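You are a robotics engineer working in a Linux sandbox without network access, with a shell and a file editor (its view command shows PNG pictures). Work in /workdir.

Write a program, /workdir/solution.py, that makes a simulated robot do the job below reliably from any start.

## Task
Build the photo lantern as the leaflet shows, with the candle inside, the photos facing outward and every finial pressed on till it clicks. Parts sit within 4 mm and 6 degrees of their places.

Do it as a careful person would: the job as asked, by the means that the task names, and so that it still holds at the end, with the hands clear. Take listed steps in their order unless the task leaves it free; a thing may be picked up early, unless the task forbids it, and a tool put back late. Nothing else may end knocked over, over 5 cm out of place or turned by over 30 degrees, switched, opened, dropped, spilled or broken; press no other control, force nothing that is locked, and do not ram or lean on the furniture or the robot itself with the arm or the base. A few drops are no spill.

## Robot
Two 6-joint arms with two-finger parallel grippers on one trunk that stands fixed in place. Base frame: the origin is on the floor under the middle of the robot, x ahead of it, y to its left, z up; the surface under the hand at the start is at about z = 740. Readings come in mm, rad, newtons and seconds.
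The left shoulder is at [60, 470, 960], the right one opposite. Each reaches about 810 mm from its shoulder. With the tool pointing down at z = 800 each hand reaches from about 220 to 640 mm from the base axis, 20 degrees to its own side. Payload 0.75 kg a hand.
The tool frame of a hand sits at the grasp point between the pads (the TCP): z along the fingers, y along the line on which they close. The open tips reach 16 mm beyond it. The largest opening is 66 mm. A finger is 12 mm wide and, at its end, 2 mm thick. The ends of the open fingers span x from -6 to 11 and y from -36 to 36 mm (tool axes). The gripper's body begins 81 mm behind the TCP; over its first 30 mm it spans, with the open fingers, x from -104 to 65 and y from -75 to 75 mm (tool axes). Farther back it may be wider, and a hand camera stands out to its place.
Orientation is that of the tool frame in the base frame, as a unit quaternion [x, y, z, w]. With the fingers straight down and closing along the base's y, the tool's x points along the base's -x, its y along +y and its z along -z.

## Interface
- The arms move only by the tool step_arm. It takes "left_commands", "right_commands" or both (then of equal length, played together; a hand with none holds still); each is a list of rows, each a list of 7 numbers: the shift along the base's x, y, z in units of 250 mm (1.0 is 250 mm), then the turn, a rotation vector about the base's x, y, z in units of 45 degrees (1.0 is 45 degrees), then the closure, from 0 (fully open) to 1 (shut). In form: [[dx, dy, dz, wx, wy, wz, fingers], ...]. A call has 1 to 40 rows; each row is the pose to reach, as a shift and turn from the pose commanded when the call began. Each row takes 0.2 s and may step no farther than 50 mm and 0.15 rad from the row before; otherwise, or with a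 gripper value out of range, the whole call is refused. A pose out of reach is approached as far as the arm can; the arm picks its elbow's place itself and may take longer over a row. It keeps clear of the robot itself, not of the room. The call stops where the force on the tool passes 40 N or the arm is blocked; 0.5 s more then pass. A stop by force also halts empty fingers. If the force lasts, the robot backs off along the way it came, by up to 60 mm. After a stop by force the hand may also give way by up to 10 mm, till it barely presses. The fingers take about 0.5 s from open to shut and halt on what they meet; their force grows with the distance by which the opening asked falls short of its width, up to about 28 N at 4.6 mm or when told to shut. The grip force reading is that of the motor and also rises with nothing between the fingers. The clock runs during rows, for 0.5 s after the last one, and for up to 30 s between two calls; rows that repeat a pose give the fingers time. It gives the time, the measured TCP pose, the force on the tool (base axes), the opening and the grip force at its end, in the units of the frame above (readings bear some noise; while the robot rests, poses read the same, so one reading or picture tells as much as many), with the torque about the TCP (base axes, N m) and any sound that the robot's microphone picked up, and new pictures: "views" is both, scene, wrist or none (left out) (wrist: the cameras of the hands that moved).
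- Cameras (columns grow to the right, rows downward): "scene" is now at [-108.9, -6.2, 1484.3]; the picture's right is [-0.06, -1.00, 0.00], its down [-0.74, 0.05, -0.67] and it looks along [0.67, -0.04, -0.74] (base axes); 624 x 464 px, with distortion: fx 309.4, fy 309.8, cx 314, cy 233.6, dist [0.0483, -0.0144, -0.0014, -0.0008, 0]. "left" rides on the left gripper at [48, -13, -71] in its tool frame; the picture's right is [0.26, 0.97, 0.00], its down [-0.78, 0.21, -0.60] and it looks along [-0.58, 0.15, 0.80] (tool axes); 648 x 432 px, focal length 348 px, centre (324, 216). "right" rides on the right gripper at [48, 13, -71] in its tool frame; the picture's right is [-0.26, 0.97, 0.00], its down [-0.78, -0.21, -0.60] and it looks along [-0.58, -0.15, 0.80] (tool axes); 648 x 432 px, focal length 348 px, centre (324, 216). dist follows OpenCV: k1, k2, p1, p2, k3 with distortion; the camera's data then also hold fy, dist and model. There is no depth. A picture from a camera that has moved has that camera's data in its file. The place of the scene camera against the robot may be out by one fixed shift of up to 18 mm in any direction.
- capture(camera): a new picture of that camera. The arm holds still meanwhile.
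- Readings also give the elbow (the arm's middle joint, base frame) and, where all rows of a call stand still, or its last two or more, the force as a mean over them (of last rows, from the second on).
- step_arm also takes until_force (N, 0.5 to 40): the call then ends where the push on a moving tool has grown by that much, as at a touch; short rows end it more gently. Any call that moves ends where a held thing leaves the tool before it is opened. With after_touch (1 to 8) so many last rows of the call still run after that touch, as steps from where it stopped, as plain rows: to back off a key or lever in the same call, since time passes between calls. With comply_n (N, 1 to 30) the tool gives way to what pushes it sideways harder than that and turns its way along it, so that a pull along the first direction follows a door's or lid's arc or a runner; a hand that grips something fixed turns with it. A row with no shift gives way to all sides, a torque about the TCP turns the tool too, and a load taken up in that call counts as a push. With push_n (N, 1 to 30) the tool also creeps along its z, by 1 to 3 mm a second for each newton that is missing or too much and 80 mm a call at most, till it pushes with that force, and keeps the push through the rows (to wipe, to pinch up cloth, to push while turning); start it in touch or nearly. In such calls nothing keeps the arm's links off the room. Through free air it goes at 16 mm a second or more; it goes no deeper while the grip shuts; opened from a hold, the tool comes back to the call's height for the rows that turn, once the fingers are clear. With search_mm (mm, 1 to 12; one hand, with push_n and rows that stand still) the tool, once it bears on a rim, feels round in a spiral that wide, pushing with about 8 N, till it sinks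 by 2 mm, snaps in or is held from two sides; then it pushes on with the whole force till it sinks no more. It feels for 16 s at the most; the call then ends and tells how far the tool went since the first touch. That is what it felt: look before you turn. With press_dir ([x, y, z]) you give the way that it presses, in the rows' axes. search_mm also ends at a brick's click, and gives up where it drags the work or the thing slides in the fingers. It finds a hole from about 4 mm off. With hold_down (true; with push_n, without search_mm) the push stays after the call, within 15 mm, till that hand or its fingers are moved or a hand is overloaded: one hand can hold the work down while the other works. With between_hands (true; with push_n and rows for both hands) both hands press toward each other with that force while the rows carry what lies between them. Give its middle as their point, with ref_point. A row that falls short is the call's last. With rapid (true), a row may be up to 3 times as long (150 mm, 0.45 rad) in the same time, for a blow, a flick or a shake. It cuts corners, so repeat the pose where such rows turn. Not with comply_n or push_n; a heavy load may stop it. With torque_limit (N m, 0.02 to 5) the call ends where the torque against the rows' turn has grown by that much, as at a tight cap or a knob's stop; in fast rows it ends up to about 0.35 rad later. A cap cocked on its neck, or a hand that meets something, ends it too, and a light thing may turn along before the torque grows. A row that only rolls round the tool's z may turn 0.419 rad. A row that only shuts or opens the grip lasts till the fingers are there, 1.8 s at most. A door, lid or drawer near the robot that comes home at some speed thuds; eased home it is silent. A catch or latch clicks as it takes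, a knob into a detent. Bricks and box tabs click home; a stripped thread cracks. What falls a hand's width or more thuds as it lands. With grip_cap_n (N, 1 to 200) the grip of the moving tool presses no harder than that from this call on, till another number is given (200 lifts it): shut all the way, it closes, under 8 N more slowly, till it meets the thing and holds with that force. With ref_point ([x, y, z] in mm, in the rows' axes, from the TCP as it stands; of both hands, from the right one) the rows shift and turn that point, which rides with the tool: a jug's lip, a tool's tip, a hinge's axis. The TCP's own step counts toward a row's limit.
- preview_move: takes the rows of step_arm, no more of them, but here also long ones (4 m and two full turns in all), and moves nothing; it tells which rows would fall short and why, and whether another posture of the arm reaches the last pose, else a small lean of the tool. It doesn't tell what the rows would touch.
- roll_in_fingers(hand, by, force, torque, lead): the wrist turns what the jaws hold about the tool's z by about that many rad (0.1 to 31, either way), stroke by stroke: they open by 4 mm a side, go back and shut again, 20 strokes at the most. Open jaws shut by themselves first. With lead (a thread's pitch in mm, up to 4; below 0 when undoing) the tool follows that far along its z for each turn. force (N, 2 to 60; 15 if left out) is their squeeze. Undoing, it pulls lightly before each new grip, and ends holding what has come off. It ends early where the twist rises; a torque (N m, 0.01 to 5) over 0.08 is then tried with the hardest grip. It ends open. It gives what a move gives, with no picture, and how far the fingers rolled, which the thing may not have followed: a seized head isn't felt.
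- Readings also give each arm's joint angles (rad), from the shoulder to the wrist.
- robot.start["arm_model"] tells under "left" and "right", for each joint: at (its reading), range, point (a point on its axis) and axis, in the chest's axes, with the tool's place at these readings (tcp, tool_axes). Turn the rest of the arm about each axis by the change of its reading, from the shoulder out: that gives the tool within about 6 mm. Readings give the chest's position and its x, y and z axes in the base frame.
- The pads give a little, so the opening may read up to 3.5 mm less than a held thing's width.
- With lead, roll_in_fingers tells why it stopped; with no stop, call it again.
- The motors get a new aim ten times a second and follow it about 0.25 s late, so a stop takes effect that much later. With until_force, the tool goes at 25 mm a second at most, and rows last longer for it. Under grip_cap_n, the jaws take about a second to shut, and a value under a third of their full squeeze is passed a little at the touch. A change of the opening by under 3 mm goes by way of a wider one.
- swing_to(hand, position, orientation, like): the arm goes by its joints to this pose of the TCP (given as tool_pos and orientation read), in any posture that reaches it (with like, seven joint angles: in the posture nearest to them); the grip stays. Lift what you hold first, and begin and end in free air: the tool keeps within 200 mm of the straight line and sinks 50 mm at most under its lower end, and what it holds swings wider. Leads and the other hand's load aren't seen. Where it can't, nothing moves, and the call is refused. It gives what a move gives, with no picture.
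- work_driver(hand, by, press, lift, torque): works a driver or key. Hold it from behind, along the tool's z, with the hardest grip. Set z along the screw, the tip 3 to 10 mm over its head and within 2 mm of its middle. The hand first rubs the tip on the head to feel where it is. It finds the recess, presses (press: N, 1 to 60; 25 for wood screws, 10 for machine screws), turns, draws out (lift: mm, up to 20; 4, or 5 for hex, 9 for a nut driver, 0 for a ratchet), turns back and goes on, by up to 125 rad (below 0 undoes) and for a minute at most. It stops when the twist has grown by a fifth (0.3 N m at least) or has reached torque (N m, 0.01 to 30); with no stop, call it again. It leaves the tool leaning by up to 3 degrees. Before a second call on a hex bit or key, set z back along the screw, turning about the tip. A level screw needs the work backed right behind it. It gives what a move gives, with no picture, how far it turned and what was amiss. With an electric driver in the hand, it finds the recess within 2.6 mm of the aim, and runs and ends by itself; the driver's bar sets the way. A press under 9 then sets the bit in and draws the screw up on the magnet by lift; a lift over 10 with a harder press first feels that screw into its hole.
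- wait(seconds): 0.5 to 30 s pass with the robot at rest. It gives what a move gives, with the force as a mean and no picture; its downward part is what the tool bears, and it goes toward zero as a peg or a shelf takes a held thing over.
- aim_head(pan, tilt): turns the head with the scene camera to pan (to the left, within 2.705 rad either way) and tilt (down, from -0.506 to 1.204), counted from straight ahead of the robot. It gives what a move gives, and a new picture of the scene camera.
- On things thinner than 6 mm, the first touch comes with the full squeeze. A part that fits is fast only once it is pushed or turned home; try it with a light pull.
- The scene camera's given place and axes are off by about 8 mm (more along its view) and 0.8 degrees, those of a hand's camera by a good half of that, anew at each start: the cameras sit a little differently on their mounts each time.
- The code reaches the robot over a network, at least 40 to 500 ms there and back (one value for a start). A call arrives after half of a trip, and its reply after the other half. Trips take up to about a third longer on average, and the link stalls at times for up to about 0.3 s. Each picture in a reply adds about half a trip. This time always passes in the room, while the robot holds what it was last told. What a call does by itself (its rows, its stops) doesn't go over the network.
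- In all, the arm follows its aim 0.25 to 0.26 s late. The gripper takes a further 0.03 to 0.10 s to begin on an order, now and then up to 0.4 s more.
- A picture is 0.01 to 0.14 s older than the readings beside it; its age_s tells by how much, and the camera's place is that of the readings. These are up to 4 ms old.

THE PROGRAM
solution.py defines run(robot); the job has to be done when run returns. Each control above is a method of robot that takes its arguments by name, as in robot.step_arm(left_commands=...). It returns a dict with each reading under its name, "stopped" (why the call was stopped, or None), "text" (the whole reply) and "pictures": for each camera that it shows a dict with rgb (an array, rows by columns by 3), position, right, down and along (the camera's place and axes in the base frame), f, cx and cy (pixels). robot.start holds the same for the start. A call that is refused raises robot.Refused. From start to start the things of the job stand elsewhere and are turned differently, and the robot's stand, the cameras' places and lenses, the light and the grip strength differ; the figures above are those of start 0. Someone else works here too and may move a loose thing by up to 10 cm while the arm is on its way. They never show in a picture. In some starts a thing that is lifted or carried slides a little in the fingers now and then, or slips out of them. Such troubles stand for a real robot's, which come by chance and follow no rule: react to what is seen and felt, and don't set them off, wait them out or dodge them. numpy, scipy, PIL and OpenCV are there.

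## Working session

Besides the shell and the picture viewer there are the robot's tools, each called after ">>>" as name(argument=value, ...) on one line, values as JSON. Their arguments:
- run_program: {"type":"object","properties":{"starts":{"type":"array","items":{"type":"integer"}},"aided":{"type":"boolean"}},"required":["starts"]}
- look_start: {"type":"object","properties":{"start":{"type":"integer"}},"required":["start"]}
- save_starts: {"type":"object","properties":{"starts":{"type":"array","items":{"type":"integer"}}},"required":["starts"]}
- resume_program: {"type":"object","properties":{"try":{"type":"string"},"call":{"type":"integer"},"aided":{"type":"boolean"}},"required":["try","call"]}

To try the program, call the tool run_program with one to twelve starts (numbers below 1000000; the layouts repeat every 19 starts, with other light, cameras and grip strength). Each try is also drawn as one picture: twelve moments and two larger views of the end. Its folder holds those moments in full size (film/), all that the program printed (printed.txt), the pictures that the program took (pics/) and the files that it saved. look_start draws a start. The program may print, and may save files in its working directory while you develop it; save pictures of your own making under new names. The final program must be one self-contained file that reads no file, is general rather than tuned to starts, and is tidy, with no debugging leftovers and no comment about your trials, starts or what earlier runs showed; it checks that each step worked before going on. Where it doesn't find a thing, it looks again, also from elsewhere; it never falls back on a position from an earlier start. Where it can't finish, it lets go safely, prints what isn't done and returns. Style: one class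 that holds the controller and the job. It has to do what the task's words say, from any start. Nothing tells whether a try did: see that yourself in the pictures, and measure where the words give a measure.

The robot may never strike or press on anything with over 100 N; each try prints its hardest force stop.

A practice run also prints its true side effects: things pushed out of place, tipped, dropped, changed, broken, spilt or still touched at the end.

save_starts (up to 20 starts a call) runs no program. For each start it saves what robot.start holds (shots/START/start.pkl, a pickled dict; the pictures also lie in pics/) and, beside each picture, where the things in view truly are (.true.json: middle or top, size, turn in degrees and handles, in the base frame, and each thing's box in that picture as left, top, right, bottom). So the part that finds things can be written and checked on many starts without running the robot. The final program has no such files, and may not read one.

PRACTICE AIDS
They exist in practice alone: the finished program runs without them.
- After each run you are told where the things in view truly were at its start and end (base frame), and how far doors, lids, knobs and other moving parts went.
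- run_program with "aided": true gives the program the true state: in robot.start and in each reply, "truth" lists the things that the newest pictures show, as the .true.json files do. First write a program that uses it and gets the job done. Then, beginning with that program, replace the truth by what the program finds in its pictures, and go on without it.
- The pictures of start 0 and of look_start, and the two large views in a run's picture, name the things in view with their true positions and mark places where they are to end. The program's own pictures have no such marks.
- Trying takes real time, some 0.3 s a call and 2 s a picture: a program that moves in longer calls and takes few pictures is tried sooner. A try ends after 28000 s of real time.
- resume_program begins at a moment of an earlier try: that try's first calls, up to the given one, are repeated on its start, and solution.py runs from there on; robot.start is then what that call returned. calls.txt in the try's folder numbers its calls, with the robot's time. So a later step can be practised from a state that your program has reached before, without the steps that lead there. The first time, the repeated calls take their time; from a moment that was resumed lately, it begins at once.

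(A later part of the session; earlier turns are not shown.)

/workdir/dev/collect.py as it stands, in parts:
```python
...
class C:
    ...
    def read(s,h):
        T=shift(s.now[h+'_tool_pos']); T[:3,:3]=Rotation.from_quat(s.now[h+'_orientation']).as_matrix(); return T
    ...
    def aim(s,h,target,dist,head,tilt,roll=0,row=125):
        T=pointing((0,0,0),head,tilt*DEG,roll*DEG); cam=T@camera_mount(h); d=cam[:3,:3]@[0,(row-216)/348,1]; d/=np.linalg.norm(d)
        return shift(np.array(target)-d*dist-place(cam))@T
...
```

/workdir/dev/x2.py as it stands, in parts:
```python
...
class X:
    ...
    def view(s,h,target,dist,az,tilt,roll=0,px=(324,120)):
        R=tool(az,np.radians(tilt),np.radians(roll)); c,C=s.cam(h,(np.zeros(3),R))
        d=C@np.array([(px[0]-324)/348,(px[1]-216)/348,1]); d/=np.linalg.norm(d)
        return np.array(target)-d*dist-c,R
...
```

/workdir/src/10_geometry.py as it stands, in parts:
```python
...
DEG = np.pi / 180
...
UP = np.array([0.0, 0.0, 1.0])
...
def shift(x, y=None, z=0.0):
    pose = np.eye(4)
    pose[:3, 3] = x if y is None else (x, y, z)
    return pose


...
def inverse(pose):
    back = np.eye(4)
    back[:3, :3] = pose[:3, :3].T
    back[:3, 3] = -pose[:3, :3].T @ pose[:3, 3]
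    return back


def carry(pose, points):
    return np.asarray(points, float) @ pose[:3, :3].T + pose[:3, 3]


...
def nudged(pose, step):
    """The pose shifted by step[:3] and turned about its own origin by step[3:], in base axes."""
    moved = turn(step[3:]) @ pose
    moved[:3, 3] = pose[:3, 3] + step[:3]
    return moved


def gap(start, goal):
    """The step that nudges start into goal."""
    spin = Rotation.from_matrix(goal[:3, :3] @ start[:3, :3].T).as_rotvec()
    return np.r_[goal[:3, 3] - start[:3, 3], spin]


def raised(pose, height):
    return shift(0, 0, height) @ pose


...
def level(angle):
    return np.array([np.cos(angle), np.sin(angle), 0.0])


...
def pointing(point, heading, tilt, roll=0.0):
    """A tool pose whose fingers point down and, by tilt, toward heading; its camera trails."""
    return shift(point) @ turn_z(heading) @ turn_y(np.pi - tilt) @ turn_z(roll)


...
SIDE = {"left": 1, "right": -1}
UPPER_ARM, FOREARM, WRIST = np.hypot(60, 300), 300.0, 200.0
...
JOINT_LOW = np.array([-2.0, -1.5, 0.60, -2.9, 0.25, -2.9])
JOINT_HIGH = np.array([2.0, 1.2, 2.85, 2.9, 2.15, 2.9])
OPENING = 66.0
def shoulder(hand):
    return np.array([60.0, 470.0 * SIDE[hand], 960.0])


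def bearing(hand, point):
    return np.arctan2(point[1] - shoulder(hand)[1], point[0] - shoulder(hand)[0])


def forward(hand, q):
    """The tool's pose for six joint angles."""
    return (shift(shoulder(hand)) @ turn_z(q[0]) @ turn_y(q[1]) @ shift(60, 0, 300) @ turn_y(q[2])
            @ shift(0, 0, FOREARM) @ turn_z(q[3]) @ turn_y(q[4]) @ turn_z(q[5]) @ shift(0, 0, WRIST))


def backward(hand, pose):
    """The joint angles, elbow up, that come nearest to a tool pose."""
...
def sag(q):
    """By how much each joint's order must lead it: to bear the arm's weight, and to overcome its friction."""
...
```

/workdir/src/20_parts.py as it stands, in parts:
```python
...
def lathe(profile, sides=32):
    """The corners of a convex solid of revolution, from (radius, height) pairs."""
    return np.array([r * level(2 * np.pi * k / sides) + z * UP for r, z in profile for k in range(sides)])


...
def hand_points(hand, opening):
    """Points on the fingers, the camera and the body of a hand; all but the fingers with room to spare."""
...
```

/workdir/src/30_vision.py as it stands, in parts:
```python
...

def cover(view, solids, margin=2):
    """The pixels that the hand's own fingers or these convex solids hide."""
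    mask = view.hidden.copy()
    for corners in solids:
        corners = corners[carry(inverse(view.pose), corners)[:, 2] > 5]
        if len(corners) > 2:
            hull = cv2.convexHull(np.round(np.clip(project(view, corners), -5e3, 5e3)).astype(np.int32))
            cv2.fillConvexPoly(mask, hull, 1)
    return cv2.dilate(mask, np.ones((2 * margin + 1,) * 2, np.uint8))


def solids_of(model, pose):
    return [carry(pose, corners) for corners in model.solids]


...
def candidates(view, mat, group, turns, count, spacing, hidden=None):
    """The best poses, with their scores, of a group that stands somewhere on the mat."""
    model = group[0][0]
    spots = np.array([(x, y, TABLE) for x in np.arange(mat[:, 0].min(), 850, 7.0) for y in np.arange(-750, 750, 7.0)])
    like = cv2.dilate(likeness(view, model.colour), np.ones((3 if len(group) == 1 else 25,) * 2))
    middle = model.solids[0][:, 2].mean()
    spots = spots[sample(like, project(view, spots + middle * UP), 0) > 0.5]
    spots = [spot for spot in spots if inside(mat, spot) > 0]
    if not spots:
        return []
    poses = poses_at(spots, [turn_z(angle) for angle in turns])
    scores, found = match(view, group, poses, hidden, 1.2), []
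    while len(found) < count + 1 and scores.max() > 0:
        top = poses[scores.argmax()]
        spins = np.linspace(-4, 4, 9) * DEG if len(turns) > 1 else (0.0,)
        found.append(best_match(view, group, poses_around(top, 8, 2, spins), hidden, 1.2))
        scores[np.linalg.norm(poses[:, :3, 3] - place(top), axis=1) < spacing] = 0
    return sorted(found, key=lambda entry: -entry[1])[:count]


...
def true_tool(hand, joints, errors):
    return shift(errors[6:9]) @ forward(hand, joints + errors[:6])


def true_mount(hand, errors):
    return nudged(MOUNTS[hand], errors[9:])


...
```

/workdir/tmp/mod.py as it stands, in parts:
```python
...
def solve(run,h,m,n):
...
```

```bash
cd /workdir && python3 - <<'E'
s=open('src/30_vision.py').read()
s=s.replace("""    model = group[0][0]
    spots""","""    model, local = group[0]
    spots""").replace("np.ones((3 if len(group) == 1 else 25,) * 2))","np.ones((7 if len(group) == 1 else 25,) * 2))").replace("middle = model.solids[0][:, 2].mean()","middle = local[2, 3] + model.solids[0][:, 2].mean()")
s=s.replace('''def cover(view, solids, margin=2):
    """The pixels that the hand's own fingers or these convex solids hide."""''','''def cover(view, solids, margin=2):
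    """The pixels that the hand's own fingers or these convex solids hide."""''')
s+='''

def tool_of(arm, joints=None):
    """Where an arm's tool truly is."""
    return true_tool(arm.name, arm.joints if joints is None else joints, arm.errors)


def joints_for(arm, pose):
    return backward(arm.name, shift(-arm.errors[6:9]) @ pose) - arm.errors[:6]


def reachable(arm, joints):
    """Whether the joints are within their ranges and the wrist is off the robot's body."""
    wrist = carry(forward(arm.name, joints), (0, 0, -WRIST))
    return (joints > JOINT_LOW).all() and (joints < JOINT_HIGH).all() and (wrist[0] > 215 or wrist[2] > 1040)


def straight(arm, start, goal, pace=25.0):
    """The joint angles along a straight line between two poses, pulled in where it leaves the reach."""
    step = gap(start, goal)
    count = int(np.ceil(max(np.linalg.norm(step[:3]) / pace, np.linalg.norm(step[3:]) / pace * 330, 1e-3)))
    path = []
    for share in np.arange(count + 1) / count:
        pose = nudged(start, step * share)
        while (joints := joints_for(arm, pose))[2] < 0.45:
            pose = shift(-2 * level(joints[0])) @ pose
        path.append(joints)
    return path


def paced(arm, path):
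    """A path cut into rows that are short enough, ending slowly so that the joints stop where they should."""
    rows = [path[0]]
    for start, end in zip(path, path[1:]):
        step = gap(forward(arm.name, start), forward(arm.name, end))
        count = int(np.ceil(max(np.linalg.norm(step[:3]) / 28, np.linalg.norm(step[3:]) / 0.08, np.abs(end - start).max() / 0.08)))
        rows += [start + (end - start) * k / count for k in range(1, count + 1)]
    last, before = rows[-1], rows[max(len(rows) - 2, 0)]
    return rows[1:-1] + [last + (before - last) * share for share in (0.4, 0.2, 0.08, 0.02, 0.0)]


# ---------------------------------------------------------------- keeping clear

CELL, GROUND_CORNER, GROUND_SIZE = 2.0, np.array([100.0, -900.0]), (900, 450)


def height_map(solids, margin):
    """The height of the highest solid within a margin of each spot on the table."""
    heights = np.full(GROUND_SIZE, TABLE, np.float32)
    for corners in sorted(solids, key=lambda corners: corners[:, 2].max()):
        cells = np.round((corners[:, :2] - GROUND_CORNER) / CELL).astype(np.int32)
        cv2.fillConvexPoly(heights, cv2.convexHull(cells), float(corners[:, 2].max()))
    return cv2.dilate(heights, cv2.getStructuringElement(cv2.MORPH_ELLIPSE, (2 * int(margin / CELL) + 1,) * 2))


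def headroom(heights, points):
    """How far the lowest of some points is above a height map."""
    x, y = np.clip(np.round((points[:, :2] - GROUND_CORNER) / CELL).astype(int), 0, np.array(GROUND_SIZE[::-1]) - 1).T
    return (points[:, 2] - heights[y, x]).min()


def bulk(model):
    """Points on a cylinder round a part."""
    corners = np.concatenate(model.solids)
    radius = np.hypot(corners[:, 0], corners[:, 1]).max()
    return lathe([(radius * 0.4, 0), (radius * 0.7, 0), (radius, 0), (radius, corners[:, 2].max())], 24)
'''
open('src/30_vision.py','w').write(s)
E
cat > src/40_control.py <<'E'


# ---------------------------------------------------------------- the job

def new_part(name, model, holder=None, seat=None):
    """A part stands free at its pose, or has a seat in a holder, or is held with a grasp (its pose in the tool)."""
    return SimpleNamespace(name=name, model=model, pose=None, holder=holder, seat=seat, grasp=None, seen_by=None)


class LanternBuilder:
    """Drives the two arms, keeps track of the parts and builds the lantern."""

    def __init__(self, robot):
        self.robot = robot
        self.left, self.right = self.arms = [
            SimpleNamespace(name=hand, errors=np.zeros(15), skew=np.zeros(3), skews=[], way=np.zeros(6), closure=0.0,
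                            held=None, parked=False, calibrated=False) for hand in SIDE]
        self.note(robot.start)
        for arm in self.arms:
            arm.aim = arm.joints + sag(arm.joints)[0]
        self.base, self.top, self.candle = new_part("base", BASE), new_part("top", TOP), new_part("candle", CANDLE)
        self.leaflet = new_part("leaflet", LEAFLET)
        self.pillar_rack, self.slide_rack = new_part("pillar rack", PILLAR_RACK), new_part("slide rack", SLIDE_RACK)
        self.pillars = [new_part(f"pillar {k + 1}", PILLAR, self.pillar_rack, seat) for k, seat in enumerate(PILLAR_PLACES)]
        self.slides = [new_part(f"slide {k + 1}", ANY_SLIDE, self.slide_rack, seat) for k, seat in enumerate(SLIDE_PLACES)]
        self.finials = [new_part(f"finial {k + 1}", FINIAL) for k in range(6)]
        self.parts = [self.base, self.top, self.candle, self.leaflet, self.pillar_rack, self.slide_rack,
                      *self.pillars, *self.slides, *self.finials]
        self.sightings = []
        self.scene_shift = np.zeros(3)
        self.mat = None

    # ------------------------------------------------------------ moving

    def note(self, reply):
        """Takes in the arms' readings."""
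        for arm in self.arms:
            arm.reading = shift(reply[arm.name + "_tool_pos"])
            arm.reading[:3, :3] = Rotation.from_quat(reply[arm.name + "_orientation"]).as_matrix()
            arm.joints = backward(arm.name, shift(arm.skew) @ arm.reading)
            arm.opening = reply[arm.name + "_opening"]
            if arm.held:
                arm.held.pose = tool_of(arm) @ arm.held.grasp

    def command(self, arm, aims, **options):
        """Orders the joints to one aim after another; returns why the arm stopped short, if it did."""
        arm.parked = False
        for batch in np.array_split(aims, range(len(aims) % 28 or 28, len(aims), 28)):
            steps = [gap(forward(arm.name, arm.aim), forward(arm.name, aim)) for aim in batch]
            rows = [[*map(float, step / np.repeat([250, 45 * DEG], 3)), arm.closure] for step in steps]
            self.reply = self.robot.step_arm(**{arm.name + "_commands": rows}, **options)
            self.note(self.reply)
            arm.aim = batch[-1].copy()
            trouble = self.reply["stopped"] or next((key for key in self.reply if "out of reach" in key), None)
            if trouble:
                arm.aim, arm.way = arm.joints + sag(arm.joints)[0], np.zeros(6)
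                return trouble
        return None

    def drive(self, arm, path, free=True, **options):
        """Follows joint angles, leading each joint by its sag; through free air it learns from the miss."""
        aims, start, last = [], arm.joints, arm.joints
        for joints in path:
            arm.way = np.clip(arm.way + (joints - last) / 1e-3, -1, 1)
            weight, friction = sag(joints)
            aims.append(joints + weight + arm.way * friction)
            last = joints
        trouble = self.command(arm, aims, **options)
        if free and trouble:
            raise RuntimeError(f"the {arm.name} arm was stopped on its way ({trouble})")
        if free:
            arm.aim -= 0.6 * (np.abs(last - start) > 0.015) * np.clip(last - arm.joints, -0.02, 0.02)
        return trouble

    def glide(self, arm, goal, pace=25.0, free=True, **options):
        """Moves the tool in a straight line, by about pace a row."""
        return self.drive(arm, paced(arm, straight(arm, tool_of(arm), goal, pace)), free, **options)

    def travel(self, arm, goal):
        """Moves the tool to a pose by the lowest way that is clear of everything."""
        for other in self.arms:
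            if other is not arm and not other.parked and not other.busy:
                self.park(other)
        start, points = tool_of(arm), self.body(arm, loaded=True)
        wide, tight = self.ground(16), self.ground(2)
        ways = []
        for height in np.arange(min(start[2, 3], goal[2, 3]), max(start[2, 3], goal[2, 3], 1110), 20.0):
            up = straight(arm, start, raised(start, max(height - start[2, 3], 0)))
            down = straight(arm, raised(goal, max(height - goal[2, 3], 0)), goal)
            across = [up[-1] + (down[0] - up[-1]) * share for share in np.linspace(0, 1, 30)]
            room = min([headroom(wide, carry(tool_of(arm, joints), points)) - 12 for joints in across]
                       + [headroom(tight, carry(tool_of(arm, joints), points)) + 5 for joints in up[1:] + down[:-1]])
            ways.append((room, up + down))
            if room > 0:
                break
        self.drive(arm, paced(arm, max(ways, key=lambda way: way[0])[1]))

    def park(self, arm):
        """Takes an arm out of the other's way and out of the head's view."""
        if not arm.parked:
            arm.busy = True
            self.travel(arm, pointing(shoulder(arm.name) + (240, 0, 120), 0, 0))
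            arm.parked, arm.busy = True, False

    def align(self, arm, goal, within=0.8, angle=0.4 * DEG, tries=3):
        """Brings the tool closely to a pose: every joint steps back, upward, and comes in again from the same side."""
        for _ in range(tries):
            miss = gap(tool_of(arm), goal)
            if np.linalg.norm(miss[:3]) < within and np.linalg.norm(miss[3:]) < angle:
                return
            end = joints_for(arm, goal)
            back = joints_for(arm, raised(goal, 7)) - end
            back = np.where(back > 0, 1, -1) * np.maximum(np.abs(back), 0.016)
            back[[0, 3, 5]] = -0.012, 0.02, 0.02
            self.drive(arm, [end + back * share for share in (1, 1, 0.7, 0.45, 0.25, 0.1, 0.03, 0, 0)], free=False)
            arm.aim -= 0.6 * np.clip(end - arm.joints, -0.02, 0.02)

    def peck(self, arm, point, goal, depth=0.0):
        """With the wrist still, lowers a point of the tool onto a goal and on by depth; returns where it got to."""
        joints = arm.joints.copy()
        for _ in range(3):
            here = carry(tool_of(arm, joints), point)
            slopes = np.stack([carry(tool_of(arm, joints + 1e-4 * axis), point) - here for axis in np.eye(6)[:3]], 1) / 1e-4
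            joints[:3] += np.linalg.solve(slopes, goal - here)
        down = np.linalg.solve(slopes, -UP)
        weight, friction = (share[:3] for share in sag(joints))
        way = np.r_[1, np.sign(down[1:])]
        rows = [(9, 0, 0, -1)] * 2 + [(9, -12, -1, -1)] * 2
        rows += [(height, back, 1, 1) for height, back in ((8, -7), (6.5, -4), (5, -2), (3.5, -0.7), (2, 0), (0.8, 0), (0, 0))]
        rows += [(-sunk_by, 0, 1, 1) for sunk_by in np.r_[np.arange(1.2, depth, 1.5), depth, depth]]
        aims = [np.r_[joints[:3] + weight - down * height + (back / 1000, 0, 0) + way * friction * (waist, rest, rest), arm.aim[3:]]
                for height, back, waist, rest in rows]
        aims[0][0] = aims[1][0] = arm.aim[0]
        trouble = self.command(arm, aims)
        here = carry(tool_of(arm), point)
        if not trouble:
            arm.way[:3] = way
            arm.aim[:3] -= 0.7 * np.linalg.solve(slopes, np.clip(goal - here, -3, 3) * (1, 1, depth == 0))
        return here

    def feel_for(self, arm, point, mouth, doubt, catch, depth, tries):
        """Pecks where a hole most likely is till the point sinks in. Doubt and catch go along mouth's x and y."""
        line = np.arange(-8, 8.1, 0.2)
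        spots = np.stack(np.meshgrid(line, line), -1)
        chance = np.exp(-0.5 * ((spots / doubt) ** 2).sum(2)) + 0.02 * np.exp(-0.5 * ((spots / doubt / 2.5) ** 2).sum(2))
        for _ in range(tries):
            gain = cv2.GaussianBlur(chance, (0, 0), catch[0] / 0.3, sigmaY=catch[1] / 0.3)
            spot = spots.reshape(-1, 2)[gain.argmax()]
            landing = carry(inverse(mouth), self.peck(arm, point, carry(mouth, (*spot, 0)), depth))
            if landing[2] < -0.4 * depth:
                return True
            chance *= 1 - 0.9 * np.exp(-(((spots - landing[:2]) / catch) ** 2).sum(2) ** 2)
        return False

    def relax(self, arm):
        """Lets the joints stand without pressing on anything."""
        arm.way = np.zeros(6)
        self.command(arm, [arm.joints + sag(arm.joints)[0]] * 2)

    def set_fingers(self, arm, opening):
        arm.closure = float(np.clip(1 - opening / OPENING, 0, 1))
        parked = arm.parked
        self.command(arm, [arm.aim] * 2)
        arm.parked = parked

    # ------------------------------------------------------------ choosing poses

    def solids(self, skip=()):
        return [corners for part in self.parts if part.pose is not None and part.grasp is None and part not in skip
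                for corners in solids_of(part.model, part.pose)]

    def ground(self, margin, skip=(), extra=()):
        return height_map(self.solids(skip) + list(extra), margin)

    def body(self, arm, opening=None, loaded=False):
        """Points on a hand, and on what it holds, in its tool frame."""
        points = hand_points(arm.name, max(arm.opening, OPENING * (1 - arm.closure)) if opening is None else opening)
        return np.concatenate([points, carry(arm.held.grasp, bulk(arm.held.model))]) if loaded and arm.held else points

    def judge(self, arm, opening, skip=(), extra=(), margins=(3, 10), lift=25.0):
        """A function that tells how awkward a tool pose is: infinite if out of reach or if the hand hits something."""
        points = self.body(arm, opening)
        tight, wide = (self.ground(margin, skip, extra) for margin in margins)

        def effort(pose):
            q = joints_for(arm, pose)
            if not reachable(arm, q) or joints_for(arm, raised(pose, lift))[2] < 0.45:
                return np.inf
            world = carry(pose, points)
            if headroom(tight, world) < 0.5:
                return np.inf
            return (abs(q[3]) + 0.2 * abs(q[5]) + 2 * max(0, 0.95 - q[2]) + 2 * max(0, 0.7 - q[4])
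                    + 0.8 * (headroom(wide, world) < 0.5))
        return effort

    def viewpoints(self, arm, point, distances, tilts, swings, rolls=(0,), margin=30):
        """The clear poses from which a hand's camera has a point between the fingers, the easiest first."""
        effort, poses = self.judge(arm, OPENING, margins=(margin, margin + 10), lift=0), []
        sight = np.array([0, -0.253, 0.967])
        for distance, tilt, swing, roll in product(distances, tilts, swings, rolls):
            attitude = pointing((0, 0, 0), bearing(arm.name, point) + swing * DEG, tilt * DEG, roll * DEG)
            camera = attitude @ true_mount(arm.name, arm.errors)
            pose = shift(point - carry(camera, sight * distance)) @ attitude
            cost = effort(raised(pose, -20)) + effort(pose) + (distance - distances[0]) / 60 + abs(tilt - tilts[0]) / 25
            if cost < np.inf:
                poses.append((cost, pose))
        return [pose for _, pose in sorted(poses, key=lambda entry: entry[0])]
E
sed -i 's/held=None, parked=False, calibrated=False)/held=None, parked=False, busy=False, calibrated=False)/' src/40_control.py
```

```text
(no output)
```

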